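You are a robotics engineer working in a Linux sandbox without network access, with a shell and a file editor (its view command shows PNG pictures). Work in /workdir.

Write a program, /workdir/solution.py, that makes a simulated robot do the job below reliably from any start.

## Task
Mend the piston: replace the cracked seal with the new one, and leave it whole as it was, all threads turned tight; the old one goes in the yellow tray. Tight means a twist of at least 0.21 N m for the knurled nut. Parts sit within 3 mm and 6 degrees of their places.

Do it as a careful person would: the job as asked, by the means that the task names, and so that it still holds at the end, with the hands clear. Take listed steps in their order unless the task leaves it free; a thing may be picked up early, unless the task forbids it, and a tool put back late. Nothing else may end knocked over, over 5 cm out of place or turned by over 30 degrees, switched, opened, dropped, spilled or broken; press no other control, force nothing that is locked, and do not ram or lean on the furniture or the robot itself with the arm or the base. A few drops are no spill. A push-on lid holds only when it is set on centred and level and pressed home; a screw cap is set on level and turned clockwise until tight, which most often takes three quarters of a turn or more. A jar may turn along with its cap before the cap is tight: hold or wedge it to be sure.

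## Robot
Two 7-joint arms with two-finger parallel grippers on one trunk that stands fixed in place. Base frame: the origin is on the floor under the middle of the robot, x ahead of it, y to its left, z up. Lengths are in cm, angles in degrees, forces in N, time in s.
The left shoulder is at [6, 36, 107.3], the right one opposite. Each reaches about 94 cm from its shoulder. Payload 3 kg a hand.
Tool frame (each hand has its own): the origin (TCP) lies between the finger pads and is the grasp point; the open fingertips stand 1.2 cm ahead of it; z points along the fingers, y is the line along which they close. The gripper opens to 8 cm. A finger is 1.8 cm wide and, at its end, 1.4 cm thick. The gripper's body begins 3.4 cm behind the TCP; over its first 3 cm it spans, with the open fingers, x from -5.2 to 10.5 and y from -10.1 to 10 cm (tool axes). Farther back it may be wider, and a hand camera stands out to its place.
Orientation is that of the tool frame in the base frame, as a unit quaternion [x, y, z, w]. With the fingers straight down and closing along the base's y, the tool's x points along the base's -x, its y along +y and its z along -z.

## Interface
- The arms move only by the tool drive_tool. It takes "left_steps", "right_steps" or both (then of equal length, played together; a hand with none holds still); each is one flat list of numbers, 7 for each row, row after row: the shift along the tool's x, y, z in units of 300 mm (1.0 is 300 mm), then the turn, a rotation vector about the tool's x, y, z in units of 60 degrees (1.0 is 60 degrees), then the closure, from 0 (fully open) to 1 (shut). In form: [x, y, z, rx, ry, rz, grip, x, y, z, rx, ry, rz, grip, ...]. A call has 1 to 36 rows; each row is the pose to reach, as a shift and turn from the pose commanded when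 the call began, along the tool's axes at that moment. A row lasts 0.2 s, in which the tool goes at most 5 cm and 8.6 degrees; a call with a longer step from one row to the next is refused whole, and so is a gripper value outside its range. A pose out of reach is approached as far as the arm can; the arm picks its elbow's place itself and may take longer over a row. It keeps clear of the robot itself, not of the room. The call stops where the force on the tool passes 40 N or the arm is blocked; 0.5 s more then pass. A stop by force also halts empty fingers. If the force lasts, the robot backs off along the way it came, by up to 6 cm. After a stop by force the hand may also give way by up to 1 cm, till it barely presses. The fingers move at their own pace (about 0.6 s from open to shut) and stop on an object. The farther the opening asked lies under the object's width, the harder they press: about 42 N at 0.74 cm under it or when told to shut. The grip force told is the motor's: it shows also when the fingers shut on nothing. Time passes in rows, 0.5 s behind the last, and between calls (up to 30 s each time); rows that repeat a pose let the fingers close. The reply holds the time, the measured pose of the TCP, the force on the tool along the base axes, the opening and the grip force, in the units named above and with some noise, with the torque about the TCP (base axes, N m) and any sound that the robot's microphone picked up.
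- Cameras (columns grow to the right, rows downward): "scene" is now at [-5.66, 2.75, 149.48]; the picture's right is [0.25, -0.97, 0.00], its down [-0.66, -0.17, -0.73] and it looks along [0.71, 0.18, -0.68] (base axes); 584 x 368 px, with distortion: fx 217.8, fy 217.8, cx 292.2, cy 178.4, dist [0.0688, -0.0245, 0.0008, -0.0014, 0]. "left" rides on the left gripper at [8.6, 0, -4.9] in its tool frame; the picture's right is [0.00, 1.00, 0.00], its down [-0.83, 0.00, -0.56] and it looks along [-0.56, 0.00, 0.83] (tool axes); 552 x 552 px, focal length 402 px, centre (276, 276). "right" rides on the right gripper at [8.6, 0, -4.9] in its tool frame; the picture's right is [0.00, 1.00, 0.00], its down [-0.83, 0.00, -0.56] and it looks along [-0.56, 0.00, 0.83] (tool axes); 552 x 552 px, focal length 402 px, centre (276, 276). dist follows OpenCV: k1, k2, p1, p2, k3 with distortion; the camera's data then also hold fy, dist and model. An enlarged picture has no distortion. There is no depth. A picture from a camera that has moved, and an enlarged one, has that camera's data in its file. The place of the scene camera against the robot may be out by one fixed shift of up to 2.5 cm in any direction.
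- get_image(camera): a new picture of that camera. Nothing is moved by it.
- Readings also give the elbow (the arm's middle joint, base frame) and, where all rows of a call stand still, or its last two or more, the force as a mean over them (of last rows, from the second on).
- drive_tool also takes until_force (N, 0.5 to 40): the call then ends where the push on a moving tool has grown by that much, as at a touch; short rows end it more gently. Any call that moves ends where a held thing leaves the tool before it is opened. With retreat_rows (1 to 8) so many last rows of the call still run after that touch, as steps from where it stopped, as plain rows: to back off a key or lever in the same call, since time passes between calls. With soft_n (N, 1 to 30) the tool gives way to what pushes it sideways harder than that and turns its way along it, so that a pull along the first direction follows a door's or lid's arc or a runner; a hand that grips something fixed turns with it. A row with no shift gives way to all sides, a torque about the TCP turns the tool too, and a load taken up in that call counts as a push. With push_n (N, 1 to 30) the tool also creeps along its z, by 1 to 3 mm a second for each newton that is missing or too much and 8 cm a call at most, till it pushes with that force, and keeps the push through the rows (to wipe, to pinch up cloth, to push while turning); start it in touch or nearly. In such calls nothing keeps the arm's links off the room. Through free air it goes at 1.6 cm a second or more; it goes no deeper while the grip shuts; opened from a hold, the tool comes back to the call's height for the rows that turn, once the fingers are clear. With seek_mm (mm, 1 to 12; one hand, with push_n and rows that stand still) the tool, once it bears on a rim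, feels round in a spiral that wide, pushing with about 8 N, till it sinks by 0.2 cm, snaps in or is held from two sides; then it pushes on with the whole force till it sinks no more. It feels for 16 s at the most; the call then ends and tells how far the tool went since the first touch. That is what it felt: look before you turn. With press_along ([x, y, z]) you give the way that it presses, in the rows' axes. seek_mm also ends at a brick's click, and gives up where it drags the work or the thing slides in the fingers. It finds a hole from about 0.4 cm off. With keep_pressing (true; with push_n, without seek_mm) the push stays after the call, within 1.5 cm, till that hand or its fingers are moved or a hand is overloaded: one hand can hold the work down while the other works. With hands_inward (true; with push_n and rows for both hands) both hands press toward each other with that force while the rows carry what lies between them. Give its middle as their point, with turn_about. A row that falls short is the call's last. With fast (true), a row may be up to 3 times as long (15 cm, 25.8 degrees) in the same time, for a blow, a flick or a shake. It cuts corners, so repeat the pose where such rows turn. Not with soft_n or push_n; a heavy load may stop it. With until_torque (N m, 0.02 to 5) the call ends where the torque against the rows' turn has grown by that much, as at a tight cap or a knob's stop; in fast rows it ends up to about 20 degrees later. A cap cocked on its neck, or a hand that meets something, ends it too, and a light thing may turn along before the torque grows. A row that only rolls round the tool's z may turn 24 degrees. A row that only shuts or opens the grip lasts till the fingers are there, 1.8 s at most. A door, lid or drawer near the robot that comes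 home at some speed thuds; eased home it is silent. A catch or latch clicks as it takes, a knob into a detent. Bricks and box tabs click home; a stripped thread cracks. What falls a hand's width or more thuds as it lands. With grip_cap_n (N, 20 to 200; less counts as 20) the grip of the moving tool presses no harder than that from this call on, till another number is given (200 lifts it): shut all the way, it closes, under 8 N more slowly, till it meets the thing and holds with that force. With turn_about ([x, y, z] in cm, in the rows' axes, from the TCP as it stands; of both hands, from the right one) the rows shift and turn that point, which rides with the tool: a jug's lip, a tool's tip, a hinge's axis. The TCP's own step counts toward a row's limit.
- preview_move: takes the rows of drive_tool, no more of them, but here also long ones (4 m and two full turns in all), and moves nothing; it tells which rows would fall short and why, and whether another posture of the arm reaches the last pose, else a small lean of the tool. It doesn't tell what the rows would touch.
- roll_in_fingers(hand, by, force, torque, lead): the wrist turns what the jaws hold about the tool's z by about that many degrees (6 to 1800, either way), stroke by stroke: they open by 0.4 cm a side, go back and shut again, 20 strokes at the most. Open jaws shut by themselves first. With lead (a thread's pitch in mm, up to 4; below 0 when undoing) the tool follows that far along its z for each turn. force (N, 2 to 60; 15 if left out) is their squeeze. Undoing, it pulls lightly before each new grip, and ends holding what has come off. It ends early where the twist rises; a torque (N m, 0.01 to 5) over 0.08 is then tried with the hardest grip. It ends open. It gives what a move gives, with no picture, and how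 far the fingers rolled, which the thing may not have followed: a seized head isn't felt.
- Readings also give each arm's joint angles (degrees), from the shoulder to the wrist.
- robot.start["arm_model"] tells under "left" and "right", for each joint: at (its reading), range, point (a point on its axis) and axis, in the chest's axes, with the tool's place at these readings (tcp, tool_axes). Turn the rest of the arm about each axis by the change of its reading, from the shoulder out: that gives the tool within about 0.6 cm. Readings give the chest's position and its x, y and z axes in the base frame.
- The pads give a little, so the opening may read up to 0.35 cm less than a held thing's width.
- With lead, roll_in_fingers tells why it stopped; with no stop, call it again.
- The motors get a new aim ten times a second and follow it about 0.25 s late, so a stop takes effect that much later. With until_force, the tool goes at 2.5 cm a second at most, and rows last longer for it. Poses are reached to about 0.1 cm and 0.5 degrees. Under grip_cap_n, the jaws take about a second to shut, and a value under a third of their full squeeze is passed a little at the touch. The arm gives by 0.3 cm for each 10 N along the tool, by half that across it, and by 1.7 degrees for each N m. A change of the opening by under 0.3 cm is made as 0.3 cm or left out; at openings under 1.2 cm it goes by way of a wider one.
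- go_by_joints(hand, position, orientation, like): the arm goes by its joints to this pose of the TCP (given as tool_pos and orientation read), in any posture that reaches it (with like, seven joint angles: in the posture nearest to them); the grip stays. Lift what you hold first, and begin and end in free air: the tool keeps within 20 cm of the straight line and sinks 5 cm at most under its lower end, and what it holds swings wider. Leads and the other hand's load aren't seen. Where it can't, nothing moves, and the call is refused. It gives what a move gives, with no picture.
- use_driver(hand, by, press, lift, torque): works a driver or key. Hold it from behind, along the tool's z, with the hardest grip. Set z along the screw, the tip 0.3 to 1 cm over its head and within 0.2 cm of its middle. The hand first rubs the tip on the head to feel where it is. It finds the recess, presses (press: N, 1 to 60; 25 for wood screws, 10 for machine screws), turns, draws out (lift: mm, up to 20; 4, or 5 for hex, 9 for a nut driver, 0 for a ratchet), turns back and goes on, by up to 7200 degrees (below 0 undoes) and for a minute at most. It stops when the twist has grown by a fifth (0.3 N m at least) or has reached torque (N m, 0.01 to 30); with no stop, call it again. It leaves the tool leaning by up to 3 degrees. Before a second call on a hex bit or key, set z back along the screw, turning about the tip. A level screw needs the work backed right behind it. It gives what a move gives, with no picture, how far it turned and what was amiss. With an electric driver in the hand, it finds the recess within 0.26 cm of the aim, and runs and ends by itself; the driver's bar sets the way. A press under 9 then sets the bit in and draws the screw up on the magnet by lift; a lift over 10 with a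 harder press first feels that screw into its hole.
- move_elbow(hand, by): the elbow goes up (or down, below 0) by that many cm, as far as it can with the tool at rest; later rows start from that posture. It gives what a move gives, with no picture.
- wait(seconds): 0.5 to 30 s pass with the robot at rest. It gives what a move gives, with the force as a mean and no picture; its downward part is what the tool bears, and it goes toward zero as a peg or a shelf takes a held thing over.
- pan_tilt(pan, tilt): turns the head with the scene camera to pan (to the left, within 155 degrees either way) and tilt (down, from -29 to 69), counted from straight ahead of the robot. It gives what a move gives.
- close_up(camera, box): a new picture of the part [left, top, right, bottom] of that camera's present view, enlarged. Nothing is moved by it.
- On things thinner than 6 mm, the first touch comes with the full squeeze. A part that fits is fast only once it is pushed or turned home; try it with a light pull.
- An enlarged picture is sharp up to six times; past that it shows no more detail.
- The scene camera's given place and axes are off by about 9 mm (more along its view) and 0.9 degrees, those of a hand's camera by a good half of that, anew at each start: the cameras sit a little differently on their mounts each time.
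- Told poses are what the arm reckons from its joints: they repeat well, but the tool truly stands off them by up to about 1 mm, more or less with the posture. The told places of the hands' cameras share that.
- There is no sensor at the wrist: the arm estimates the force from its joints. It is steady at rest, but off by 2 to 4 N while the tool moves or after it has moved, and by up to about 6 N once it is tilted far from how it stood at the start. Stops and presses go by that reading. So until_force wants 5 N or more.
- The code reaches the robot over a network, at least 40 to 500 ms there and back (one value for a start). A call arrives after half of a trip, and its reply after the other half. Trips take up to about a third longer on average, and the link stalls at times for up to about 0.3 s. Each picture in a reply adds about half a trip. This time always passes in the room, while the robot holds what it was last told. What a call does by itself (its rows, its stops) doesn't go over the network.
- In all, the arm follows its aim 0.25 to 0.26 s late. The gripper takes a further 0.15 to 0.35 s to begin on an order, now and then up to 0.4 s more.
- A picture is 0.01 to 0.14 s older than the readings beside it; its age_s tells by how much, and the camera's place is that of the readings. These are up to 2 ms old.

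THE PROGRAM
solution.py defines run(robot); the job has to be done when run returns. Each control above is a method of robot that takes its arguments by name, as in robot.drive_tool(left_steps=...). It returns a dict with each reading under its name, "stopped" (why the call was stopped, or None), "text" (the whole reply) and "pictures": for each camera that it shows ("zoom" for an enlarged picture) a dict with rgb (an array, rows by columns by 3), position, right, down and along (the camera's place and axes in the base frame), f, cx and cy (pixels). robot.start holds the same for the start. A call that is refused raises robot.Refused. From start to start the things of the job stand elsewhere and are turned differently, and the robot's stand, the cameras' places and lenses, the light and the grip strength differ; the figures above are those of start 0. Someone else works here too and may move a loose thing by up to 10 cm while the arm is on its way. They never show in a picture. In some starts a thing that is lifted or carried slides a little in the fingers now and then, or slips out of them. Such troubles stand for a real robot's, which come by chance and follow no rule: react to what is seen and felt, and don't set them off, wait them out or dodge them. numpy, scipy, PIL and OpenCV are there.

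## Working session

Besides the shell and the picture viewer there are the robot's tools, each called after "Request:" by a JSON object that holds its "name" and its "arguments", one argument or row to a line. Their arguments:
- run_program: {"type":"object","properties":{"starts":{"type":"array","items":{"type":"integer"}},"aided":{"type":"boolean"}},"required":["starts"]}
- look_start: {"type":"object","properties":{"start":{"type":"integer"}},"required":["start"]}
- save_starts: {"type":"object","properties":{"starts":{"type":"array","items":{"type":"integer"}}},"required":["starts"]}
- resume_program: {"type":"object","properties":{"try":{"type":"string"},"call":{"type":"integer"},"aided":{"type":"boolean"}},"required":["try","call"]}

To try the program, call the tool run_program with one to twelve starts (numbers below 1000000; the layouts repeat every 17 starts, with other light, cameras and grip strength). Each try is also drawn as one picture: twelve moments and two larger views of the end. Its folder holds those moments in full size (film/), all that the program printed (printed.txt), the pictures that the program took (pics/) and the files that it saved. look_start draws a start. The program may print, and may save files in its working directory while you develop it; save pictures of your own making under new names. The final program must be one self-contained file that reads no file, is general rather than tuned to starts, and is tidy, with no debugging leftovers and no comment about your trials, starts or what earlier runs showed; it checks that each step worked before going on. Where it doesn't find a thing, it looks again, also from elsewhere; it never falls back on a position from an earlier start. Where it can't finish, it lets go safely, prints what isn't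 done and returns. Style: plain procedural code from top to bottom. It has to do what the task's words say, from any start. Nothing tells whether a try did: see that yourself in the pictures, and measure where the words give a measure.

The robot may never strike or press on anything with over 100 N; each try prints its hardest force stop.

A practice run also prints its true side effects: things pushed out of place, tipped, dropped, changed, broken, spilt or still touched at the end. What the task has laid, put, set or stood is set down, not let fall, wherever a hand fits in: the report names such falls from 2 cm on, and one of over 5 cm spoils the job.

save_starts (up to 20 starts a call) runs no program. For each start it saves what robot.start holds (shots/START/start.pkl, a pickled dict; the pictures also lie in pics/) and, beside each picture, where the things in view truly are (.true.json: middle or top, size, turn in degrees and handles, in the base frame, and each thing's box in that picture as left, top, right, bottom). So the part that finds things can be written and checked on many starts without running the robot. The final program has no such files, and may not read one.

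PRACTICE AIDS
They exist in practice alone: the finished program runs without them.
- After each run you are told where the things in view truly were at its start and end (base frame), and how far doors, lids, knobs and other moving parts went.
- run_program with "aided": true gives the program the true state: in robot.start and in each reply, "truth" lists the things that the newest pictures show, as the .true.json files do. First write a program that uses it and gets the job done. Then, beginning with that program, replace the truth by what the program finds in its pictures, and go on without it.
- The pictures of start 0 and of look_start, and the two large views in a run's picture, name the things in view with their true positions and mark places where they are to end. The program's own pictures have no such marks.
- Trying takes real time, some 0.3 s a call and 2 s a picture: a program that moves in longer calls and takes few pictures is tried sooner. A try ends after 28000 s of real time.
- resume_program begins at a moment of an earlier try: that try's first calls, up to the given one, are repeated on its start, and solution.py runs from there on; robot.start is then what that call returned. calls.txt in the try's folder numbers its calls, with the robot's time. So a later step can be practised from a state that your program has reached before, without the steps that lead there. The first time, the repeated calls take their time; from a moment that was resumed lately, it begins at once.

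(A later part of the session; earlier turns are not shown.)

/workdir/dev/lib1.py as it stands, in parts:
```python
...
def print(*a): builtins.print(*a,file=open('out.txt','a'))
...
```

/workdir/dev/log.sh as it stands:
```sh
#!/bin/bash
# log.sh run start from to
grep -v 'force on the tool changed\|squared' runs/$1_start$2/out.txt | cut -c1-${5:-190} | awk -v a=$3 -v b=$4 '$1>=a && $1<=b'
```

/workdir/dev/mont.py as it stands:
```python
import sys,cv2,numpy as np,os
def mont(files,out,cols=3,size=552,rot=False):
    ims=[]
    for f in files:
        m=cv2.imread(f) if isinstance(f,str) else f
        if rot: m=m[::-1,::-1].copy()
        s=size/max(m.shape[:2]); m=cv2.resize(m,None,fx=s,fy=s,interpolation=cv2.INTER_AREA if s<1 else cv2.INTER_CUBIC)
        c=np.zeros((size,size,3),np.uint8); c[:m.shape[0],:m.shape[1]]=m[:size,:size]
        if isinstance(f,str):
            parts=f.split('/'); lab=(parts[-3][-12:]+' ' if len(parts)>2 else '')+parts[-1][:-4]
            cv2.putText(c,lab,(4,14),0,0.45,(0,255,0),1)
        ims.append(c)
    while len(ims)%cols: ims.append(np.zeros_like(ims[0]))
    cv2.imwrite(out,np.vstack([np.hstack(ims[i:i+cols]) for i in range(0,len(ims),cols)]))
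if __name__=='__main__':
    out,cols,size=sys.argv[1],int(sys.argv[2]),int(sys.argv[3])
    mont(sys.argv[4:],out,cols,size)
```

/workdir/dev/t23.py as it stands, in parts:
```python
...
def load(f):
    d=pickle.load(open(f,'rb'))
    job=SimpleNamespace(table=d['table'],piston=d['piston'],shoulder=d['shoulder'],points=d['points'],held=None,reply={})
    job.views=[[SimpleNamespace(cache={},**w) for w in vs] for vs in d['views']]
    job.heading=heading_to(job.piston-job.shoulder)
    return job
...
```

Request:
{"name": "run_program", "arguments": {
  "starts": [117,118,119,120,121,122,123,124,125,126,127,128],
  "aided": true
}}

```text
start 117: the program ran to its end; ended at 628 s after 469 calls; force stops 0; side effects: ps disc on the floor; picture: runs/022_start117/film.png
truly, at the start (base frame, cm): new seal middle [67.9, 20.1, 74.5], turned 132.0 degrees; brass crown disc middle [75.3, 23.7, 83.1], turned -45.0 degrees; knurled nut middle [75.3, 23.7, 84.4], turned -45.0 degrees; cracked seal middle [75.3, 23.7, 82.1], turned -45.0 degrees; tray top [84.0, 6.3, 74.4], turned -59.0 degrees; brass pommel middle [50.1, 31.7, 74.9], turned -45.0 degrees; walnut tamper grip middle [53.0, 37.5, 75.8], turned -45.0 degrees; blue levelling collar middle [59.3, 42.3, 74.5], turned -45.0 degrees; tamping disc middle [65.2, 48.6, 77.7], turned -45.0 degrees; red towel middle [37.5, 63.4, 76.2], its own corners [[34.0, 59.0, 74.3], [45.9, 56.8, 75.3], [45.7, 62.0, 74.3], [27.9, 70.1, 74.3]], 22% lying open
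truly, at the end (base frame, cm): new seal middle [75.3, 23.6, 82.1], turned 130.0 degrees; knurled nut middle [73.1, 15.3, 74.8], turned 119.0 degrees; cracked seal middle [84.2, 5.9, 74.9], turned -57.0 degrees; tray top [84.0, 6.2, 74.4], turned -59.0 degrees; brass pommel middle [50.1, 31.7, 74.9], turned -45.0 degrees; walnut tamper grip middle [53.0, 37.5, 75.8], turned -45.0 degrees; door middle [47.5, -54.6, 99.9], turned to 0.0 degrees (shut 0.0, open 100.0); blue levelling collar middle [59.3, 42.3, 74.5], turned -45.0 degrees; red towel middle [37.5, 63.4, 76.2], its own corners [[34.0, 59.0, 74.3], [45.9, 56.8, 75.3], [45.7, 62.0, 74.3], [27.9, 70.1, 74.3]], 22% lying open; tamping disc middle [65.2, 48.6, 77.7], turned -45.0 degrees
truly, parts that move: door turns from 0 (shut) to 100 (open) degrees: 0 at the start, 0 to 0 on the way, 0 at the end
Stopped: the crown disc could not be seated. Not done: refit the crown disc; refit and tighten the nut.

start 118: the program ran to its end; ended at 318 s after 238 calls; force stops 0; side effects: none; picture: runs/022_start118/film.png
truly, at the start (base frame, cm): new seal middle [63.2, 21.4, 74.5], turned -81.0 degrees; brass crown disc middle [68.2, 30.7, 83.1], turned -45.0 degrees; knurled nut middle [68.2, 30.7, 84.4], turned -45.0 degrees; cracked seal middle [68.2, 30.7, 82.1], turned -45.0 degrees; tray top [78.1, 14.6, 74.4], turned -47.0 degrees; walnut tamper grip middle [46.0, 44.5, 75.8], turned -45.0 degrees; brass pommel middle [43.0, 38.7, 74.9], turned -45.0 degrees; blue levelling collar middle [52.2, 49.3, 74.5], turned -45.0 degrees; tamping disc middle [58.1, 55.7, 77.7], turned -45.0 degrees; yellow tray middle [78.1, 14.6, 75.1], turned -47.0 degrees
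truly, at the end (base frame, cm): new seal middle [63.2, 21.4, 74.5], turned -81.0 degrees; brass crown disc middle [63.4, 35.0, 75.0], turned 176.0 degrees; knurled nut middle [57.7, 29.2, 74.8], turned -102.0 degrees; cracked seal middle [68.9, 30.7, 82.7], turned -4.0 degrees; tray top [78.1, 14.6, 74.4], turned -47.0 degrees; door middle [40.4, -47.5, 99.9], turned to 0.0 degrees (shut 0.0, open 100.0); walnut tamper grip middle [46.0, 44.5, 75.8], turned -45.0 degrees; brass pommel middle [43.0, 38.7, 74.9], turned -45.0 degrees; blue levelling collar middle [52.2, 49.3, 74.5], turned -45.0 degrees; tamping disc middle [58.1, 55.7, 77.7], turned -45.0 degrees; leaflet middle [89.5, 41.4, 87.3], turned -40.0 degrees; yellow tray middle [78.1, 14.6, 75.1], turned -47.0 degrees
truly, parts that move: door turns from 0 (shut) to 100 (open) degrees: 0 at the start, 0 to 0 on the way, 0 at the end
Stopped: the old seal was not found. Not done: lay the old seal in the tray; fit the new seal; refit the crown disc; refit and tighten the nut.

start 119: the program ran to its end; ended at 361 s after 223 calls; force stops 0; side effects: ps disc on the floor; picture: runs/022_start119/film.png
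truly, at the start (base frame, cm): new seal middle [64.6, 20.1, 74.5], turned -66.0 degrees; brass crown disc middle [68.2, 30.7, 83.1], turned -45.0 degrees; knurled nut middle [68.2, 30.7, 84.4], turned -45.0 degrees; cracked seal middle [68.2, 30.7, 82.1], turned -45.0 degrees; tray top [76.7, 15.4, 74.4], turned -37.0 degrees; walnut tamper grip middle [46.0, 44.5, 75.8], turned -45.0 degrees; brass pommel middle [43.0, 38.7, 74.9], turned -45.0 degrees; blue levelling collar middle [52.2, 49.3, 74.5], turned -45.0 degrees; tamping disc middle [58.1, 55.7, 77.7], turned -45.0 degrees; yellow tray middle [76.7, 15.4, 75.1], turned -37.0 degrees; red towel middle [30.5, 70.4, 76.2], its own corners [[26.9, 66.0, 74.3], [38.8, 63.9, 75.3], [38.6, 69.0, 74.3], [20.8, 77.1, 74.3]], 22% lying open; leaflet middle [85.6, 38.5, 87.3], turned -46.0 degrees
truly, at the end (base frame, cm): new seal middle [64.6, 20.1, 74.5], turned -66.0 degrees; brass crown disc middle [42.0, 12.9, 0.5], turned -131.0 degrees; knurled nut middle [45.2, 29.7, 75.4], turned 35.0 degrees; cracked seal middle [68.3, 30.7, 82.1], turned -44.0 degrees; tray top [76.7, 15.4, 74.4], turned -37.0 degrees; door middle [40.4, -47.5, 99.9], turned to 0.0 degrees (shut 0.0, open 100.0); walnut tamper grip middle [46.0, 44.5, 75.8], turned -45.0 degrees; brass pommel middle [43.0, 38.7, 74.9], turned -45.0 degrees; blue levelling collar middle [52.2, 49.3, 74.5], turned -45.0 degrees; leaflet middle [85.6, 38.5, 87.3], turned -46.0 degrees; tamping disc middle [58.1, 55.7, 77.7], turned -45.0 degrees; yellow tray middle [76.7, 15.4, 75.1], turned -37.0 degrees
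truly, parts that move: door turns from 0 (shut) to 100 (open) degrees: 0 at the start, 0 to 0 on the way, 0 at the end
Stopped: the crown disc would not come off. Not done: take off the crown disc; lay the old seal in the tray; fit the new seal; refit the crown disc; refit and tighten the nut.

start 120: the program ran to its end; ended at 477 s after 323 calls; force stops 0; side effects: ps disc on the floor; picture: runs/022_start120/film.png
truly, at the start (base frame, cm): new seal middle [69.1, -13.8, 74.5], turned 26.0 degrees; brass crown disc middle [70.0, -26.5, 83.1], turned -90.0 degrees; knurled nut middle [70.0, -26.5, 84.4], turned -90.0 degrees; cracked seal middle [70.0, -26.5, 82.1], turned -90.0 degrees; tray top [76.0, -36.9, 74.4], turned -77.0 degrees; brass pommel middle [57.8, -3.0, 74.9], turned -90.0 degrees; walnut tamper grip middle [64.0, -1.0, 75.8], turned -90.0 degrees
truly, at the end (base frame, cm): new seal middle [69.1, -13.8, 74.5], turned 26.0 degrees; brass crown disc middle [45.7, -17.1, 0.5], turned -96.0 degrees; knurled nut middle [59.7, -28.0, 74.8], turned -137.0 degrees; cracked seal middle [70.6, -26.7, 82.7], turned -94.0 degrees; tray top [76.0, -36.9, 74.4], turned -77.0 degrees; yellow tray middle [76.0, -36.9, 75.1], turned -77.0 degrees; brass pommel middle [57.8, -3.0, 74.9], turned -90.0 degrees; walnut tamper grip middle [64.0, -1.0, 75.8], turned -90.0 degrees
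Stopped: the old seal was not found. Not done: lay the old seal in the tray; fit the new seal; refit the crown disc; refit and tighten the nut.

start 121: the program ran to its end; ended at 693 s after 495 calls; force stops 1, the hardest at 40 N; side effects: ps disc on the floor; picture: runs/022_start121/film.png
truly, at the start (base frame, cm): new seal middle [66.5, 16.2, 74.5], turned -137.0 degrees; brass crown disc middle [75.3, 23.7, 83.1], turned -45.0 degrees; knurled nut middle [75.3, 23.7, 84.4], turned -45.0 degrees; cracked seal middle [75.3, 23.7, 82.1], turned -45.0 degrees; tray top [67.4, 35.0, 74.4], turned 124.0 degrees; walnut tamper grip middle [53.0, 37.5, 75.8], turned -45.0 degrees; brass pommel middle [50.1, 31.7, 74.9], turned -45.0 degrees; blue levelling collar middle [59.3, 42.3, 74.5], turned -45.0 degrees; red towel middle [37.5, 63.4, 76.2], its own corners [[34.0, 59.0, 74.3], [45.9, 56.8, 75.3], [45.7, 62.0, 74.3], [27.9, 70.1, 74.3]], 22% lying open
truly, at the end (base frame, cm): new seal middle [75.3, 23.7, 82.1], turned -135.0 degrees; brass crown disc middle [57.7, 34.0, 0.5], turned -48.0 degrees; knurled nut middle [62.9, 22.1, 74.8], turned 84.0 degrees; cracked seal middle [67.5, 34.8, 74.9], turned -56.0 degrees; tray top [67.4, 34.9, 74.4], turned 124.0 degrees; brass pommel middle [50.1, 31.7, 74.9], turned -45.0 degrees; walnut tamper grip middle [53.0, 37.5, 75.8], turned -45.0 degrees; door middle [47.5, -54.6, 99.9], turned to 0.0 degrees (shut 0.0, open 100.0); blue levelling collar middle [59.3, 42.3, 74.5], turned -45.0 degrees; red towel middle [37.5, 63.4, 76.2], its own corners [[34.0, 59.0, 74.3], [45.9, 56.8, 75.3], [45.7, 62.0, 74.3], [27.9, 70.1, 74.3]], 22% lying open; yellow tray middle [67.4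, 34.9, 75.1], turned 124.0 degrees; tamping disc middle [65.2, 48.6, 77.7], turned -45.0 degrees
truly, parts that move: door turns from 0 (shut) to 100 (open) degrees: 0 at the start, 0 to 0 on the way, 0 at the end
Stopped: the crown disc could not be seated. Not done: refit the crown disc; refit and tighten the nut.

start 122: the program ran to its end; ended at 277 s after 191 calls; force stops 2, the hardest at 40 N; side effects: ps disc on the floor; picture: runs/022_start122/film.png
truly, at the start (base frame, cm): new seal middle [63.5, -15.9, 74.5], turned 161.0 degrees; brass crown disc middle [70.0, -21.5, 83.1], turned -90.0 degrees; knurled nut middle [70.0, -21.5, 84.4], turned -90.0 degrees; cracked seal middle [70.0, -21.5, 82.1], turned -90.0 degrees; tray top [61.7, -30.4, 74.4], turned -118.0 degrees; yellow tray middle [61.7, -30.4, 75.1], turned -118.0 degrees
truly, at the end (base frame, cm): new seal middle [63.5, -15.9, 74.5], turned 161.0 degrees; brass crown disc middle [2.2, -24.8, 0.5], turned -73.0 degrees; knurled nut middle [94.0, 9.2, 75.1], turned -119.0 degrees; cracked seal middle [70.0, -21.6, 82.1], turned -89.0 degrees; tray top [61.7, -30.4, 74.4], turned -118.0 degrees; yellow tray middle [61.7, -30.4, 75.1], turned -118.0 degrees; brass pommel middle [57.8, 2.0, 74.9], turned -90.0 degrees; walnut tamper grip middle [64.0, 4.0, 75.8], turned -90.0 degrees; blue levelling collar middle [71.8, 3.0, 74.5], turned -90.0 degrees; leaflet middle [95.9, -24.7, 87.3], turned -110.0 degrees; tamping disc middle [80.5, 3.3, 77.7], turned -90.0 degrees
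Stopped: the crown disc would not come off. Not done: take off the crown disc; lay the old seal in the tray; fit the new seal; refit the crown disc; refit and tighten the nut.

start 123: the program ran to its end; ended at 530 s after 382 calls; force stops 0; side effects: ps worn was dropped, not set down; picture: runs/022_start123/film.png
truly, at the start (base frame, cm): new seal middle [81.5, 16.9, 74.5], turned -119.0 degrees; brass crown disc middle [71.8, 27.2, 83.1], turned -45.0 degrees; knurled nut middle [71.8, 27.2, 84.4], turned -45.0 degrees; cracked seal middle [71.8, 27.2, 82.1], turned -45.0 degrees; tray top [66.3, 36.9, 74.4], turned 101.0 degrees; walnut tamper grip middle [49.5, 41.0, 75.8], turned -45.0 degrees; brass pommel middle [46.5, 35.2, 74.9], turned -45.0 degrees; blue levelling collar middle [55.7, 45.8, 74.5], turned -45.0 degrees; tamping disc middle [61.7, 52.2, 77.7], turned -45.0 degrees; red towel middle [34.0, 66.9, 76.2], its own corners [[30.5, 62.5, 74.3], [42.3, 60.3, 75.3], [42.1, 65.5, 74.3], [24.3, 73.6, 74.3]], 22% lying open
truly, at the end (base frame, cm): new seal middle [71.8, 27.2, 82.1], turned -119.0 degrees; brass crown disc middle [71.8, 27.2, 83.1], turned 8.0 degrees; knurled nut middle [71.8, 27.2, 84.4], turned 86.0 degrees; cracked seal middle [66.3, 37.0, 74.9], turned -48.0 degrees; tray top [66.3, 36.9, 74.4], turned 101.0 degrees; door middle [44.0, -51.1, 99.9], turned to 0.0 degrees (shut 0.0, open 100.0); yellow tray middle [66.3, 36.9, 75.1], turned 101.0 degrees; walnut tamper grip middle [49.5, 41.0, 75.8], turned -45.0 degrees; brass pommel middle [46.5, 35.2, 74.9], turned -45.0 degrees; blue levelling collar middle [55.7, 45.8, 74.5], turned -45.0 degrees; tamping disc middle [61.7, 52.2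, 77.7], turned -45.0 degrees; leaflet middle [90.8, 45.4, 87.3], turned -45.0 degrees
truly, parts that move: door turns from 0 (shut) to 100 (open) degrees: 0 at the start, 0 to 0 on the way, 0 at the end
Done: the piston has its new seal and is tight; the old seal is in the tray.

start 124: the program ran to its end; ended at 653 s after 412 calls; force stops 0; side effects: ps disc on the floor; picture: runs/022_start124/film.png
truly, at the start (base frame, cm): new seal middle [62.7, -14.7, 74.5], turned 67.0 degrees; brass crown disc middle [70.0, -21.5, 83.1], turned -90.0 degrees; knurled nut middle [70.0, -21.5, 84.4], turned -90.0 degrees; cracked seal middle [70.0, -21.5, 82.1], turned -90.0 degrees; tray top [70.8, -32.2, 74.4], turned -87.0 degrees; brass pommel middle [57.8, 2.0, 74.9], turned -90.0 degrees; walnut tamper grip middle [64.0, 4.0, 75.8], turned -90.0 degrees; blue levelling collar middle [71.8, 3.0, 74.5], turned -90.0 degrees; tamping disc middle [80.5, 3.3, 77.7], turned -90.0 degrees; yellow tray middle [70.8, -32.2, 75.1], turned -87.0 degrees; red towel middle [71.3, 33.3, 76.2], its own corners [[65.7, 32.7, 74.3], [72.6, 22.7, 75.3], [76.1, 26.5, 74.3], [69.2, 44.8, 74.3]], 22% lying open
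truly, at the end (base frame, cm): new seal middle [70.0, -21.5, 82.1], turned 65.0 degrees; knurled nut middle [59.6, -23.0, 74.8], turned -155.0 degrees; cracked seal middle [70.9, -32.3, 74.9], turned -89.0 degrees; tray top [70.9, -32.2, 74.4], turned -87.0 degrees; brass pommel middle [57.8, 2.0, 74.9], turned -90.0 degrees; walnut tamper grip middle [64.0, 4.0, 75.8], turned -90.0 degrees; blue levelling collar middle [71.8, 3.0, 74.5], turned -90.0 degrees; tamping disc middle [80.5, 3.3, 77.7], turned -90.0 degrees
Stopped: the crown disc could not be seated. Not done: refit the crown disc; refit and tighten the nut.

start 125: the program ran to its end; ended at 1058 s after 719 calls; force stops 0; side effects: none; picture: runs/022_start125/film.png
truly, at the start (base frame, cm): new seal middle [67.4, 13.9, 74.5], turned -179.0 degrees; brass crown disc middle [75.3, 23.7, 83.1], turned -45.0 degrees; knurled nut middle [75.3, 23.7, 84.4], turned -45.0 degrees; cracked seal middle [75.3, 23.7, 82.1], turned -45.0 degrees; tray top [83.2, 8.7, 74.4], turned -42.0 degrees; walnut tamper grip middle [53.0, 37.5, 75.8], turned -45.0 degrees; brass pommel middle [50.1, 31.7, 74.9], turned -45.0 degrees; blue levelling collar middle [59.3, 42.3, 74.5], turned -45.0 degrees; tamping disc middle [65.2, 48.6, 77.7], turned -45.0 degrees; leaflet middle [92.4, 33.4, 87.3], turned -31.0 degrees
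truly, at the end (base frame, cm): new seal middle [75.3, 23.6, 82.1], turned 6.0 degrees; brass crown disc middle [75.3, 23.6, 83.1], turned -47.0 degrees; knurled nut middle [75.3, 23.7, 85.1], turned -19.0 degrees; cracked seal middle [83.2, 8.7, 74.9], turned -52.0 degrees; tray top [83.2, 8.7, 74.4], turned -42.0 degrees; walnut tamper grip middle [53.0, 37.5, 75.8], turned -45.0 degrees; brass pommel middle [50.1, 31.7, 74.9], turned -45.0 degrees; door middle [47.5, -54.6, 99.9], turned to 0.0 degrees (shut 0.0, open 100.0); blue levelling collar middle [59.3, 42.3, 74.5], turned -45.0 degrees; tamping disc middle [65.2, 48.6, 77.7], turned -45.0 degrees; leaflet middle [92.4, 33.4, 87.3], turned -31.0 degrees; yellow tray middle [83.2, 8.7, 75.1], turned -42.0 degrees
truly, parts that move: door turns from 0 (shut) to 100 (open) degrees: 0 at the start, 0 to 0 on the way, 0 at the end
Stopped: the nut could not be seated. Not done: refit and tighten the nut.

start 126: the program ran to its end; ended at 272 s after 195 calls; force stops 0; side effects: ps disc on the floor; ps nut was dropped, not set down; ps disc was dropped, not set down; picture: runs/022_start126/film.png
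truly, at the start (base frame, cm): new seal middle [61.4, 27.1, 74.5], turned -4.0 degrees; brass crown disc middle [71.8, 27.2, 83.1], turned -45.0 degrees; knurled nut middle [71.8, 27.2, 84.4], turned -45.0 degrees; cracked seal middle [71.8, 27.2, 82.1], turned -45.0 degrees; tray top [81.5, 20.4, 74.4], turned -54.0 degrees; walnut tamper grip middle [49.5, 41.0, 75.8], turned -45.0 degrees; brass pommel middle [46.5, 35.2, 74.9], turned -45.0 degrees; blue levelling collar middle [55.7, 45.8, 74.5], turned -45.0 degrees; tamping disc middle [61.7, 52.2, 77.7], turned -45.0 degrees
truly, at the end (base frame, cm): new seal middle [61.4, 27.1, 74.5], turned -4.0 degrees; brass crown disc middle [73.4, -6.1, 0.5], turned -80.0 degrees; knurled nut middle [68.7, 15.2, 74.8], turned 116.0 degrees; cracked seal middle [71.8, 27.2, 82.1], turned -46.0 degrees; tray top [81.5, 20.4, 74.4], turned -54.0 degrees; door middle [44.0, -51.1, 99.9], turned to 0.0 degrees (shut 0.0, open 100.0); walnut tamper grip middle [49.5, 41.0, 75.8], turned -45.0 degrees; brass pommel middle [46.5, 35.2, 74.9], turned -45.0 degrees; blue levelling collar middle [55.7, 45.8, 74.5], turned -45.0 degrees; tamping disc middle [61.7, 52.2, 77.7], turned -45.0 degrees; yellow tray middle [81.5, 20.4, 75.1], turned -54.0 degrees; leaflet middle [91.5, 47.0, 87.3], turned -36.0 degrees
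truly, parts that move: door turns from 0 (shut) to 100 (open) degrees: 0 at the start, 0 to 0 on the way, 0 at the end
Stopped: the crown disc would not come off. Not done: take off the crown disc; lay the old seal in the tray; fit the new seal; refit the crown disc; refit and tighten the nut.

start 127: the program ran to its end; ended at 578 s after 388 calls; force stops 0; side effects: none; picture: runs/022_start127/film.png
truly, at the start (base frame, cm): new seal middle [69.2, -11.6, 74.5], turned 179.0 degrees; brass crown disc middle [70.0, -21.5, 83.1], turned -90.0 degrees; knurled nut middle [70.0, -21.5, 84.4], turned -90.0 degrees; cracked seal middle [70.0, -21.5, 82.1], turned -90.0 degrees; tray top [76.7, -36.9, 74.4], turned -113.0 degrees; walnut tamper grip middle [64.0, 4.0, 75.8], turned -90.0 degrees; brass pommel middle [57.8, 2.0, 74.9], turned -90.0 degrees; blue levelling collar middle [71.8, 3.0, 74.5], turned -90.0 degrees
truly, at the end (base frame, cm): new seal middle [70.0, -21.5, 82.1], turned -176.0 degrees; brass crown disc middle [70.0, -21.4, 83.1], turned -122.0 degrees; knurled nut middle [70.0, -21.5, 84.4], turned -140.0 degrees; cracked seal middle [76.8, -37.2, 74.9], turned -96.0 degrees; tray top [76.7, -36.9, 74.4], turned -113.0 degrees; yellow tray middle [76.7, -36.9, 75.1], turned -113.0 degrees; brass pommel middle [57.8, 2.0, 74.9], turned -90.0 degrees; walnut tamper grip middle [64.0, 4.0, 75.8], turned -90.0 degrees; blue levelling collar middle [71.8, 3.0, 74.5], turned -90.0 degrees; tamping disc middle [80.5, 3.3, 77.7], turned -90.0 degrees
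Done: the piston has its new seal and is tight; the old seal is in the tray.

start 128: the program ran to its end; ended at 320 s after 196 calls; force stops 0; side effects: none; picture: runs/022_start128/film.png
truly, at the start (base frame, cm): new seal middle [64.9, 20.9, 74.5], turned 20.0 degrees; brass crown disc middle [71.8, 27.2, 83.1], turned -45.0 degrees; knurled nut middle [71.8, 27.2, 84.4], turned -45.0 degrees; cracked seal middle [71.8, 27.2, 82.1], turned -45.0 degrees; tray top [77.5, 11.1, 74.4], turned -69.0 degrees; brass pommel middle [46.5, 35.2, 74.9], turned -45.0 degrees; walnut tamper grip middle [49.5, 41.0, 75.8], turned -45.0 degrees; blue levelling collar middle [55.7, 45.8, 74.5], turned -45.0 degrees; yellow tray middle [77.5, 11.1, 75.1], turned -69.0 degrees
truly, at the end (base frame, cm): new seal middle [64.9, 20.9, 74.5], turned 20.0 degrees; brass crown disc middle [57.2, 20.2, 74.5], turned -50.0 degrees; knurled nut middle [61.2, 27.2, 74.8], turned -113.0 degrees; cracked seal middle [71.5, 26.7, 82.7], turned -38.0 degrees; tray top [77.5, 11.1, 74.4], turned -69.0 degrees; door middle [44.0, -51.1, 99.9], turned to 0.0 degrees (shut 0.0, open 100.0); walnut tamper grip middle [49.5, 41.0, 75.8], turned -45.0 degrees; brass pommel middle [46.5, 35.2, 74.9], turned -45.0 degrees; blue levelling collar middle [55.7, 45.8, 74.5], turned -45.0 degrees; tamping disc middle [61.7, 52.2, 77.7], turned -45.0 degrees; leaflet middle [90.7, 36.9, 87.3], turned -53.0 degrees; yellow tray middle [77.5, 11.1, 75.1], turned -69.0 degrees
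truly, parts that move: door turns from 0 (shut) to 100 (open) degrees: 0 at the start, 0 to 0 on the way, 0 at the end
Stopped: the crown disc would not come off. Not done: take off the crown disc; lay the old seal in the tray; fit the new seal; refit the crown disc; refit and tighten the nut.
```

```bash
cd /workdir; for d in runs/022_start*; do grep " DROP " $d/out.txt | sed "s/^/${d: -3} /" | sed -e 's/  */ /g'; done
```

```text
117 168.9 DROP nut from [ 0.03 -10.56 4.54] to [-2.21 -8.34 0.82] 119.0 tilt 180
117 207.7 DROP crown disc from [-19.48 -1.32 22.44] to [-71.61 7.36 -73.48] 19.0 tilt 0
118 168.0 DROP nut from [-10.47 -1.55 4.59] to [-10.57 -1.48 0.85] -102.0 tilt 0
118 197.3 DROP crown disc from [-7.56 7.45 6.54] to [-4.87 4.32 1.05] 176.0 tilt 163
118 238.0 DROP old seal from [-0.03 -0.03 6.61] to [0.63 0.02 8.75] -4.0 tilt 22
119 204.2 DROP nut from [0.01 0.02 6.61] to [-0.01 -0.02 11.04] -11.0 tilt 0
119 244.8 DROP nut from [-0.06 0.03 6.68] to [-23.01 -1.02 1.34] 35.0 tilt 90
119 275.8 DROP crown disc from [-3.69 -1.68 12.4 ] to [-26.21 -17.82 -73.56] -131.0 tilt 0
120 166.4 DROP nut from [0.02 0.06 6.63] to [ 0.01 0.05 11.14] -72.0 tilt 0
120 202.7 DROP nut from [0.01 0.02 6.62] to [ 0.01 0.05 11.14] 130.0 tilt 0
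120 271.4 DROP nut from [-10.43 -1.57 4.64] to [-10.29 -1.45 0.84] -137.0 tilt 0
120 292.5 DROP crown disc from [-0.07 -0. 5.64] to [0.01 0.05 9.14] -90.0 tilt 0
120 316.4 DROP crown disc from [-19.71 7.43 22.32] to [-24.29 9.45 -73.46] -96.0 tilt 0
120 384.4 DROP old seal from [ 0.02 -0. 6.57] to [ 0.61 -0.15 8.74] -94.0 tilt 22
121 165.8 DROP nut from [ 0.01 -0. 6.67] to [ 0.04 0.05 11.09] -15.0 tilt 0
121 224.9 DROP nut from [-12. -1.48 6.66] to [-12.36 -1.55 0.79] 84.0 tilt 0
121 262.7 DROP crown disc from [-16.05 -6.72 25.36] to [-17.56 10.35 -73.51] -48.0 tilt 180
121 268.5 DROP crown disc from [-2.69 -1.16 15.97] to [-17.56 10.35 -73.51] -48.0 tilt 180
121 339.8 DROP old seal from [0.02 0.02 4.7 ] to [ 0.04 0.05 11.89] -56.0 tilt 1
122 207.9 DROP crown disc from [-18.37 6.39 23.68] to [-67.83 -3.36 -73.51] -73.0 tilt 0
123 159.5 DROP nut from [0.02 0.11 6.7 ] to [ 13.95 -13.92 0.72] 114.0 tilt 0
123 183.1 DROP crown disc from [-0. -0.02 6.55] to [-0.05 0.08 9.02] -44.0 tilt 0
123 205.9 DROP crown disc from [-16.74 -4.58 25.42] to [-14.75 -2.92 0.42] 9.0 tilt 0
123 271.6 DROP old seal from [-5.47 9.71 4.68] to [-5.55 9.78 0.82] -48.0 tilt 0
124 210.3 DROP crown disc from [-0.02 0.01 5.7 ] to [-0.03 -0.04 9.11] -90.0 tilt 0
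124 231.5 DROP crown disc from [-3.79 1.2 12.42] to [-33.53 6.56 -73.49] 92.0 tilt 0
124 348.7 DROP new seal from [-0.05 0.06 6.63] to [-5.83 5.66 0.51] 65.0 tilt 0
125 167.9 DROP nut from [-10.5 -1.52 4.6 ] to [-10.63 -1.58 0.74] -90.0 tilt 0
125 221.1 DROP old seal from [-0.04 0.03 6.58] to [-0.03 0.02 8.04] -43.0 tilt 0
125 294.7 DROP new seal from [ 0.02 -0.03 6.51] to [-15.83 -7.88 0.44] 6.0 tilt 0
126 172.6 DROP nut from [-4.55 -9. 6.58] to [ -3.16 -11.96 0.7 ] 116.0 tilt 0
126 199.2 DROP crown disc from [-3.72 -1.47 12.4 ] to [ 1.54 -33.26 -73.6 ] -80.0 tilt 180
127 208.3 DROP crown disc from [-10.48 -1.41 4.19] to [-10.53 -1.41 0.38] -122.0 tilt 0
127 355.8 DROP new seal from [0.05 0.06 4.27] to [-0.03 -0.11 7.98] -176.0 tilt 0
128 198.0 DROP nut from [-10.51 0.05 6.58] to [-10.64 0.01 0.75] -113.0 tilt 0
128 225.7 DROP crown disc from [-3.72 -1.43 12.42] to [-14.64 -6.99 0.45] -50.0 tilt 0
128 232.6 DROP crown disc from [-12.78 -4.92 18.08] to [-14.64 -6.99 0.45] -50.0 tilt 0
```

```bash
cd /workdir; dev/log.sh 022 122 60 215 250 | grep -v "gripped nut" | sed -e 's/off \[[^]]*\]//' | tail -22; echo; dev/log.sh 022 125 370 700 170 | grep -v "gripped nut" | sed -e 's/off \[[^]]*\]//' | head -64
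```

```text
  80.1 unscrew 1 [ 70.   -21.57  85.27] [31.31, -35.9, 127.99] -89.9 {'knu': ([70.0, -21.5, 84.5], -48.0, 0)}
  89.4 unscrew 2 [ 70.02 -21.57  85.38] [31.3, -35.89, 127.99] -89.7 {'knu': ([70.0, -21.5, 84.6], 151.0, 0)}
  98.1 unscrew 3 [ 69.98 -21.48  85.33] [31.3, -36.01, 127.99] -89.1 {'knu': ([70.0, -21.5, 84.7], -9.0, 0)}
 106.6 unscrew 4 [ 70.03 -21.64  85.45] [31.3, -36.09, 128.0] -89.1 {'knu': ([70.0, -21.5, 84.7], -174.0, 0)}
 115.1 unscrew 5 [ 69.99 -21.5   85.54] [31.22, -36.0, 128.1] -89.1 {'knu': ([70.0, -21.5, 84.8], 27.0, 0)}
 124.0 unscrew 6 [ 70.02 -21.62  85.63] [31.21, -36.0, 128.09] -89.1 {'knu': ([70.0, -21.5, 84.9], -138.0, 0)}
 132.9 unscrew 7 [ 70.01 -21.55  85.59] [31.19, -36.0, 128.12] -88.9 {'knu': ([70.0, -21.5, 84.9], 63.0, 0)}
 142.7 unscrew 8 [ 70.01 -21.59  85.79] [31.07, -36.1, 128.19] -89.0 {'knu': ([70.0, -21.5, 85.0], -102.0, 0)}
 152.4 unscrew 9 [ 70.02 -21.56  85.83] [31.11, -36.21, 128.18] -89.6 {'knu': ([70.0, -21.5, 85.1], 98.0, 0)}
 162.5 unscrew 10 [ 70.01 -21.53  85.88] [31.09, -36.09, 128.19] -88.9 {'knu': ([70.0, -21.5, 85.1], -66.0, 0)}
 165.6 drawn off nut [ 70.01 -21.37  88.31] 2.81 39.9 {'knu': ([70.0, -21.3, 87.6], -66.0, 0)}
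 165.6 spot 96 (np.float64(3.74), array([ 77.53, -12.44,  74.01]), 75, np.float64(2.03))
 174.8     @ [ 76.59 -13.34  88.05] F [1.2, 1.0, -0.6] Tz -0.04 w 1.96 0.0 ['heard: thud', 'stopped in row 4 (right hand): the held thing left the tool'] {'knu': ([90.5, 3.4, 76.0], 53.0, 57)}
 178.5 NOT HELD nut 1.96 0.0
 181.6   fit 11 nut [ 71.45 -20.81  83.77]  lean 3.98 q 0.146 {'knu': ([94.0, 9.2, 75.1], -119.0, 0)}
 185.3   fit 12 nut [ 69.31 -22.91  84.02]  lean 3.002 q 0.19 
 185.3 == take off the crown disc
 186.7   fit 13 crown disc [ 70.   -21.47  82.63]  lean 0.022 q 0.747 
 194.9 gripped crown disc [ 70.09 -21.49  84.03] 3.98 32.4 
 197.6 drawn off crown disc [ 70.05 -21.42  88.16] 3.89 39.4 {'bra': ([70.0, -21.4, 87.2], -85.0, 1)}
 205.2     @ [ 51.63 -15.08 105.4 ] F [0.5, -0.4, -0.4] Tz 0.01 w 5.87 0.1 ['heard: thud, thud'] {'bra': ([38.2, -15.1, 2.0], 46.0, 124)}
 207.9 DROP crown disc from [-18.37   6.39  23.68] to [-67.83  -3.36 -73.51] -73.0 tilt 0

 370.4   fit 25 crown disc [58.87 22.19 74.04]  lean 0.231 q 0.74 
 378.3 gripped crown disc [58.89 22.21 75.42] 3.95 35.6 {'bra': ([58.9, 22.2, 74.5], -47.0, 0)}
 382.5   fit 26 crown disc [75.36 23.72 86.76]  lean 0.264 q 0.704 {'bra': ([75.4, 23.7, 87.3], -47.0, 0)}
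 387.6 slid crown disc [75.34 23.61 84.01] -0.135 {'bra': ([75.3, 23.6, 83.1], -47.0, 0)}
 391.1   fit 27 crown disc [75.3  23.67 82.64]  lean 0.225 q 0.721 
 391.1 == refit and tighten the nut
 391.1 pick nut [64.82 22.12 74.06] room 2.075 (17, 0)
 394.4   fit 28 nut [64.79 22.18 74.21]  lean 1.627 q 0.571 
 400.7   fit 29 nut [64.77 22.12 74.02]  lean 0.464 q 0.703 
 411.2   fit 30 nut [75.63 23.68 86.47]  lean 2.071 q 0.339 {'knu': ([75.3, 23.7, 87.4], -91.0, 0)}
 416.5 slid nut [75.04 23.66 86.58] 0.392 
 419.7     @ [75.3  23.68 85.94] F [-0.3, -1.2, 0.9] Tz 0.0 w 2.92 30.9 ['the left tool went since the first touch: [0.21, 0.02, -0.67]', 'stopped in row 3 (left hand): i
 419.7 sought nut [75.3  23.68 85.94] -0.248 
 420.7 slid nut [75.3  23.68 85.94] -0.248 
 420.7   fit 31 nut [75.44 23.67 84.27]  lean 1.805 q 0.386 
 428.5   fit 32 nut [75.34 23.64 84.27]  lean 1.434 q 0.399 {'knu': ([75.3, 23.7, 85.1], 147.0, 0)}
 432.3 screw 0 0.618 -100.817 17.6 {'knu': ([75.3, 23.7, 85.0], -53.0, 0)}
 436.6   fit 33 nut [75.36 23.65 84.17]  lean 1.34 q 0.371 
 442.7 screw 1 0.517 -100.499 17.6 {'knu': ([75.3, 23.7, 85.0], 106.0, 0)}
 448.0   fit 34 nut [75.34 23.65 84.11]  lean 1.452 q 0.414 
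 453.5 screw 2 0.457 -100.245 18.3 {'knu': ([75.3, 23.7, 84.9], -94.0, 0)}
 458.6   fit 35 nut [75.35 23.66 84.03]  lean 1.276 q 0.416 
 462.6 screw 3 0.378 -100.658 21.1 {'knu': ([75.3, 23.7, 84.8], 69.0, 0)}
 467.1   fit 36 nut [75.38 23.76 83.94]  lean 1.451 q 0.375 
 471.7 screw 4 0.284 -100.818 18.0 {'knu': ([75.3, 23.7, 84.8], -132.0, 0)}
 476.2   fit 37 nut [75.3  23.9  83.81]  lean 2.26 q 0.31 
 481.3   fit 38 nut [75.31 23.65 83.96]  lean 0.213 q 0.674 
 493.0 unscrew 0 [75.33 23.71 85.63] [31.9, 26.4, 124.7] 89.8 {'knu': ([75.3, 23.7, 84.8], 68.0, 0)}
 501.4 unscrew 1 [75.31 23.68 85.75] [31.9, 26.41, 124.71] 89.9 {'knu': ([75.3, 23.7, 84.9], -91.0, 0)}
 509.9 unscrew 2 [75.31 23.67 85.71] [31.9, 26.79, 124.88] 90.5 {'knu': ([75.3, 23.7, 85.0], 109.0, 0)}
 519.6 unscrew 3 [75.32 23.79 85.81] [31.9, 26.89, 124.91] 91.1 {'knu': ([75.3, 23.7, 85.0], -54.0, 0)}
 528.8 unscrew 4 [75.3  23.7  85.87] [32.0, 27.1, 125.0] 91.5 {'knu': ([75.3, 23.7, 85.1], 147.0, 0)}
 538.1 unscrew 5 [75.36 23.66 85.97] [32.01, 27.33, 124.98] 91.6 {'knu': ([75.3, 23.7, 85.2], -17.0, 1)}
 540.8 drawn off nut [75.34 23.61 88.25] 2.81 35.3 {'knu': ([75.3, 23.6, 87.4], -18.0, 1)}
 541.8   fit 39 nut [75.36 23.73 86.64]  lean 0.641 q 0.388 {'knu': ([75.3, 23.7, 87.5], -18.0, 1)}
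 548.1 slid nut [75.3  23.63 85.97] -0.176 {'knu': ([75.3, 23.7, 85.1], -18.0, 0)}
 556.1   fit 40 nut [75.35 23.67 84.24]  lean 1.515 q 0.398 {'knu': ([75.3, 23.7, 85.1], 140.0, 0)}
 560.7 screw 0 0.588 -100.817 17.9 {'knu': ([75.3, 23.7, 85.0], -60.0, 0)}
 565.2   fit 41 nut [75.33 23.65 84.15]  lean 1.188 q 0.403 
 569.5 screw 1 0.492 -100.499 21.0 {'knu': ([75.3, 23.7, 84.9], 105.0, 0)}
 574.1   fit 42 nut [75.29 23.99 83.94]  lean 1.936 q 0.324 
 579.2   fit 43 nut [75.33 23.65 84.14]  lean 0.25 q 0.692 
 591.0 unscrew 0 [75.31 23.75 85.7 ] [31.89, 26.7, 124.79] 90.4 {'knu': ([75.3, 23.7, 85.0], -55.0, 0)}
 600.4 unscrew 1 [75.31 23.68 85.88] [31.9, 26.9, 124.9] 91.2 {'knu': ([75.3, 23.7, 85.1], 145.0, 0)}
 609.7 unscrew 2 [75.35 23.62 85.91] [31.99, 27.12, 125.0] 91.3 {'knu': ([75.3, 23.7, 85.1], -17.0, 0)}
 612.5 drawn off nut [75.38 23.69 88.27] 2.82 35.6 {'knu': ([75.4, 23.8, 87.5], -18.0, 0)}
 613.4   fit 44 nut [75.35 23.97 86.57]  lean 1.835 q 0.341 {'knu': ([75.3, 23.8, 87.5], -18.0, 0)}
 620.9 slid nut [75.31 23.4  86.57] 0.407 
 625.4     @ [75.31 23.62 85.93] F [-1.0, -2.5, 0.5] Tz -0.07 w 2.82 35.4 ['the left tool went since the first touch: [0.01, 0.21, -0.65]', 'stopped in row 3 (left hand):
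 625.4 sought nut [75.31 23.62 85.93] -0.233 
 626.6 slid nut [75.31 23.62 85.93] -0.233 
 626.6   fit 45 nut [75.38 23.83 84.22]  lean 1.85 q 0.353 
 635.6   fit 46 nut [75.38 23.68 84.23]  lean 1.436 q 0.346 {'knu': ([75.3, 23.7, 85.1], 140.0, 0)}
 639.4 screw 0 0.571 -100.753 18.2 {'knu': ([75.3, 23.7, 85.0], -60.0, 0)}
 644.1   fit 47 nut [75.33 23.67 84.18]  lean 1.312 q 0.367 
 649.5 screw 1 0.52 -99.926 21.0 {'knu': ([75.3, 23.7, 84.9], 105.0, 0)}
 654.8   fit 48 nut [75.36 23.68 84.08]  lean 1.35 q 0.403 
 658.9 screw 2 0.424 -100.753 18.2 {'knu': ([75.3, 23.7, 84.9], -95.0, 0)}
 663.5   fit 49 nut [75.36 23.63 84.03]  lean 1.209 q 0.411 
 667.1 screw 3 0.376 -100.658 17.8 {'knu': ([75.3, 23.7, 84.8], 69.0, 0)}
 671.4   fit 50 nut [75.36 23.66 83.94]  lean 1.439 q 0.391 
 676.4 screw 4 0.285 -100.34 17.6 {'knu': ([75.3, 23.7, 84.7], -131.0, 0)}
 681.7   fit 51 nut [75.34 23.66 83.85]  lean 1.193 q 0.395 
 685.9 screw 5 0.195 -100.818 20.9 {'knu': ([75.3, 23.7, 84.7], 32.0, 0)}
```

```bash
cd /workdir; d=runs/022_start125; python dev/mont.py /tmp/m.png 3 460 $d/fit030.jpg $d/fit035.jpg $d/fit037.jpg $d/fit038.jpg $d/fit042.jpg $d/fit044.jpg; grep " sight" $d/out.txt; for d in runs/019_start* runs/022_start* runs/015_start*; do echo -n "${d:5:3}_${d##*t} "; grep " fit .* nut " $d/out.txt | sed -e 's/.* q \([0-9.]*\).*/\1/' | sort -n | awk '{a[NR]=$1} END{printf "%s %s %s; ", a[1],a[2],a[int(NR/2)+1]}'; done
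```

```text
   5.0 sight [76.25 22.75 81.6 ] 0.499 [74.56 23.04 83.73] 0.657 [226. 210. 198.]
019_105 0.555 0.574 0.718; 019_106 0.504 0.536 0.668; 019_107 0.638 0.644 0.728; 019_108 0.541 0.6 0.68; 019_109 0.424 0.603 0.719; 019_110 0.448 0.538 0.726; 019_111 0.527 0.614 0.694; 019_112 0.569 0.606 0.725; 019_113 0.479 0.557 0.664; 019_114 0.626 0.644 0.74; 019_115 0.587 0.624 0.712; 019_116 0.545 0.578 0.736; 022_117 0.182 0.186 0.213; 022_118 0.583 0.66 0.66; 022_119 0.278 0.299 0.643; 022_120 0.582 0.667 0.726; 022_121 0.184 0.253 0.654; 022_122 0.146 0.19 0.19; 022_123 0.168 0.193 0.686; 022_124 0.607 0.665 0.665; 022_125 0.276 0.277 0.398; 022_126 0.132 0.155 0.155; 022_127 0.516 0.537 0.699; 022_128 0.13 0.246 0.246; 015_10 0.527 0.577 0.736; 015_12 0.535 0.554 0.724; 015_14 0.57 0.598 0.716; 015_15 0.54 0.561 0.705; 015_16 0.366 0.389 0.438; 015_20 0.63 0.632 0.738; 015_34 0.505 0.562 0.675; 015_35 0.095 0.569 0.708; 015_53 0.425 0.458 0.704; 015_6 0.559 0.628 0.687; 015_71 0.562 0.695 0.695; 015_89 0.5 0.522 0.644; 
```

View /tmp/m.png

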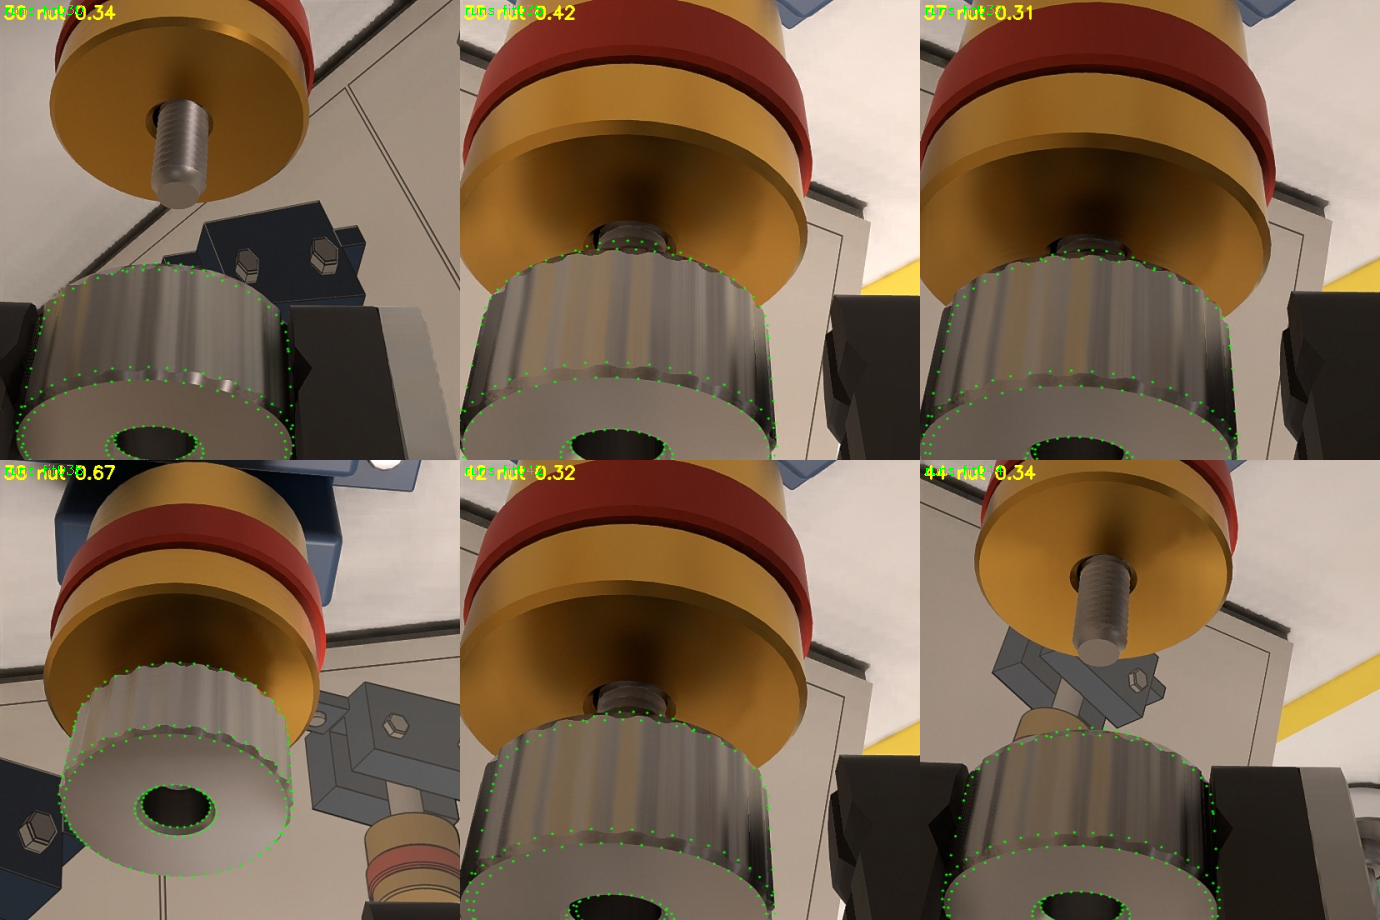

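```bash
cd /workdir; cat > /tmp/t.py <<'EOF'
import json,glob,numpy as np,re
from PIL import Image
np.set_printoptions(precision=2,suppress=True,linewidth=200)
for d in sorted(glob.glob('runs/022_start*')+glob.glob('runs/015_start16')+glob.glob('runs/015_start53')+glob.glob('runs/019_start11[03]')):
    fs=sorted(glob.glob(d+'/pics/*t.json'))
    f=[f for f in fs if not f.split('/')[-1].startswith('000')][0]
    p=json.load(open(f)); m=[l for l in open(d+'/out.txt') if ' mount [' in l][-1]
    g=re.findall(r'\[(.*?)\]',m)
    print(d[5:],Image.open(f[:-4]+'png').size,round(p['f']),p['cx'],p['cy'],np.array(p['along']),np.array(p['down']),g[1],'|',g[2])
EOF
python /tmp/t.py; ls runs/022_start125/pics | head -30 | tr '\n' ' '
```

```text
015_start16 (552, 552) 402 276.0 276.0 [ 0.56 -0.   -0.83] [ 0.83 -0.    0.56] -0.26 -0.62  1.59 | 0.05 0.18 0.02
015_start53 (552, 552) 402 276.0 276.0 [ 0.56 -0.09 -0.82] [ 0.81 -0.13  0.57]  0.42  0.52 -0.59 |  0.66  0.41 -0.27
019_start110 (552, 552) 402 276.0 276.0 [ 0.55  0.11 -0.83] [0.81 0.17 0.56]  0.47  0.13 -0.39 | -0.32  0.32  0.36
019_start113 (552, 552) 402 276.0 276.0 [ 0.54  0.13 -0.83] [0.81 0.18 0.56]  0.35 -0.18  0.08 | -0.9   0.29 -0.28
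022_start117 (552, 552) 402 276.0 276.0 [ 0.55 -0.09 -0.83] [ 0.82 -0.14  0.56]  0.31  0.17 -0.2  |  0.2  -0.21  0.39
022_start118 (552, 552) 402 276.0 276.0 [ 0.56 -0.03 -0.83] [ 0.83 -0.05  0.56] 0.36 0.38 0.2  |  0.05  0.18 -0.14
022_start119 (552, 552) 402 276.0 276.0 [ 0.56 -0.05 -0.83] [ 0.82 -0.08  0.56] 0.1  0.35 0.53 | -0.3  -0.11  0.17
022_start120 (552, 552) 402 276.0 276.0 [ 0.56  0.06 -0.83] [0.82 0.08 0.56] -0.1   0.19  0.63 | -0.21 -0.06 -0.31
022_start121 (552, 552) 402 276.0 276.0 [ 0.55 -0.12 -0.83] [ 0.81 -0.17  0.56]  0.34 -0.08  0.78 |  0.23 -0.47  0.04
022_start122 (552, 552) 402 276.0 276.0 [ 0.55  0.1  -0.83] [0.81 0.15 0.56] -0.3  -0.07  0.73 |  0.26 -0.16 -0.05
022_start123 (552, 552) 402 276.0 276.0 [ 0.56 -0.07 -0.83] [ 0.82 -0.1   0.56]  0.13  0.17 -0.41 | -0.19 -0.23 -0.53
022_start124 (552, 552) 402 276.0 276.0 [ 0.55  0.13 -0.83] [0.8  0.19 0.56] 0.33 0.08 0.34 | 0.43 0.21 0.09
022_start125 (552, 552) 402 276.0 276.0 [ 0.55 -0.11 -0.83] [ 0.81 -0.16  0.56]  0.67 -0.63  1.65 | -0.06  0.1  -0.66
022_start126 (552, 552) 402 276.0 276.0 [ 0.56 -0.08 -0.83] [ 0.82 -0.12  0.56] -0.17  0.09 -0.25 | -0.56  0.15  0.54
022_start127 (552, 552) 402 276.0 276.0 [ 0.55  0.12 -0.83] [0.81 0.18 0.56] -0.68  0.04  0.97 |  0.08 -0.08 -0.08
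022_start128 (552, 552) 402 276.0 276.0 [ 0.56 -0.09 -0.82] [ 0.81 -0.13  0.57] -0.25 -0.24 -0.48 |  0.26  0.04 -0.13
000_left.json 000_left.png 000_right.json 000_right.png 000_scene.json 000_scene.png 001_scene.json 001_scene.png 002_zoom.json 002_zoom.png 003_zoom.json 003_zoom.png 006_left.json 006_left.png 007_zoom.json 007_zoom.png 011_zoom.json 011_zoom.png 014_zoom.json 014_zoom.png 016_zoom.json 016_zoom.png 018_zoom.json 018_zoom.png 021_zoom.json 021_zoom.png 024_zoom.json 024_zoom.png 026_zoom.json 026_zoom.png 
```

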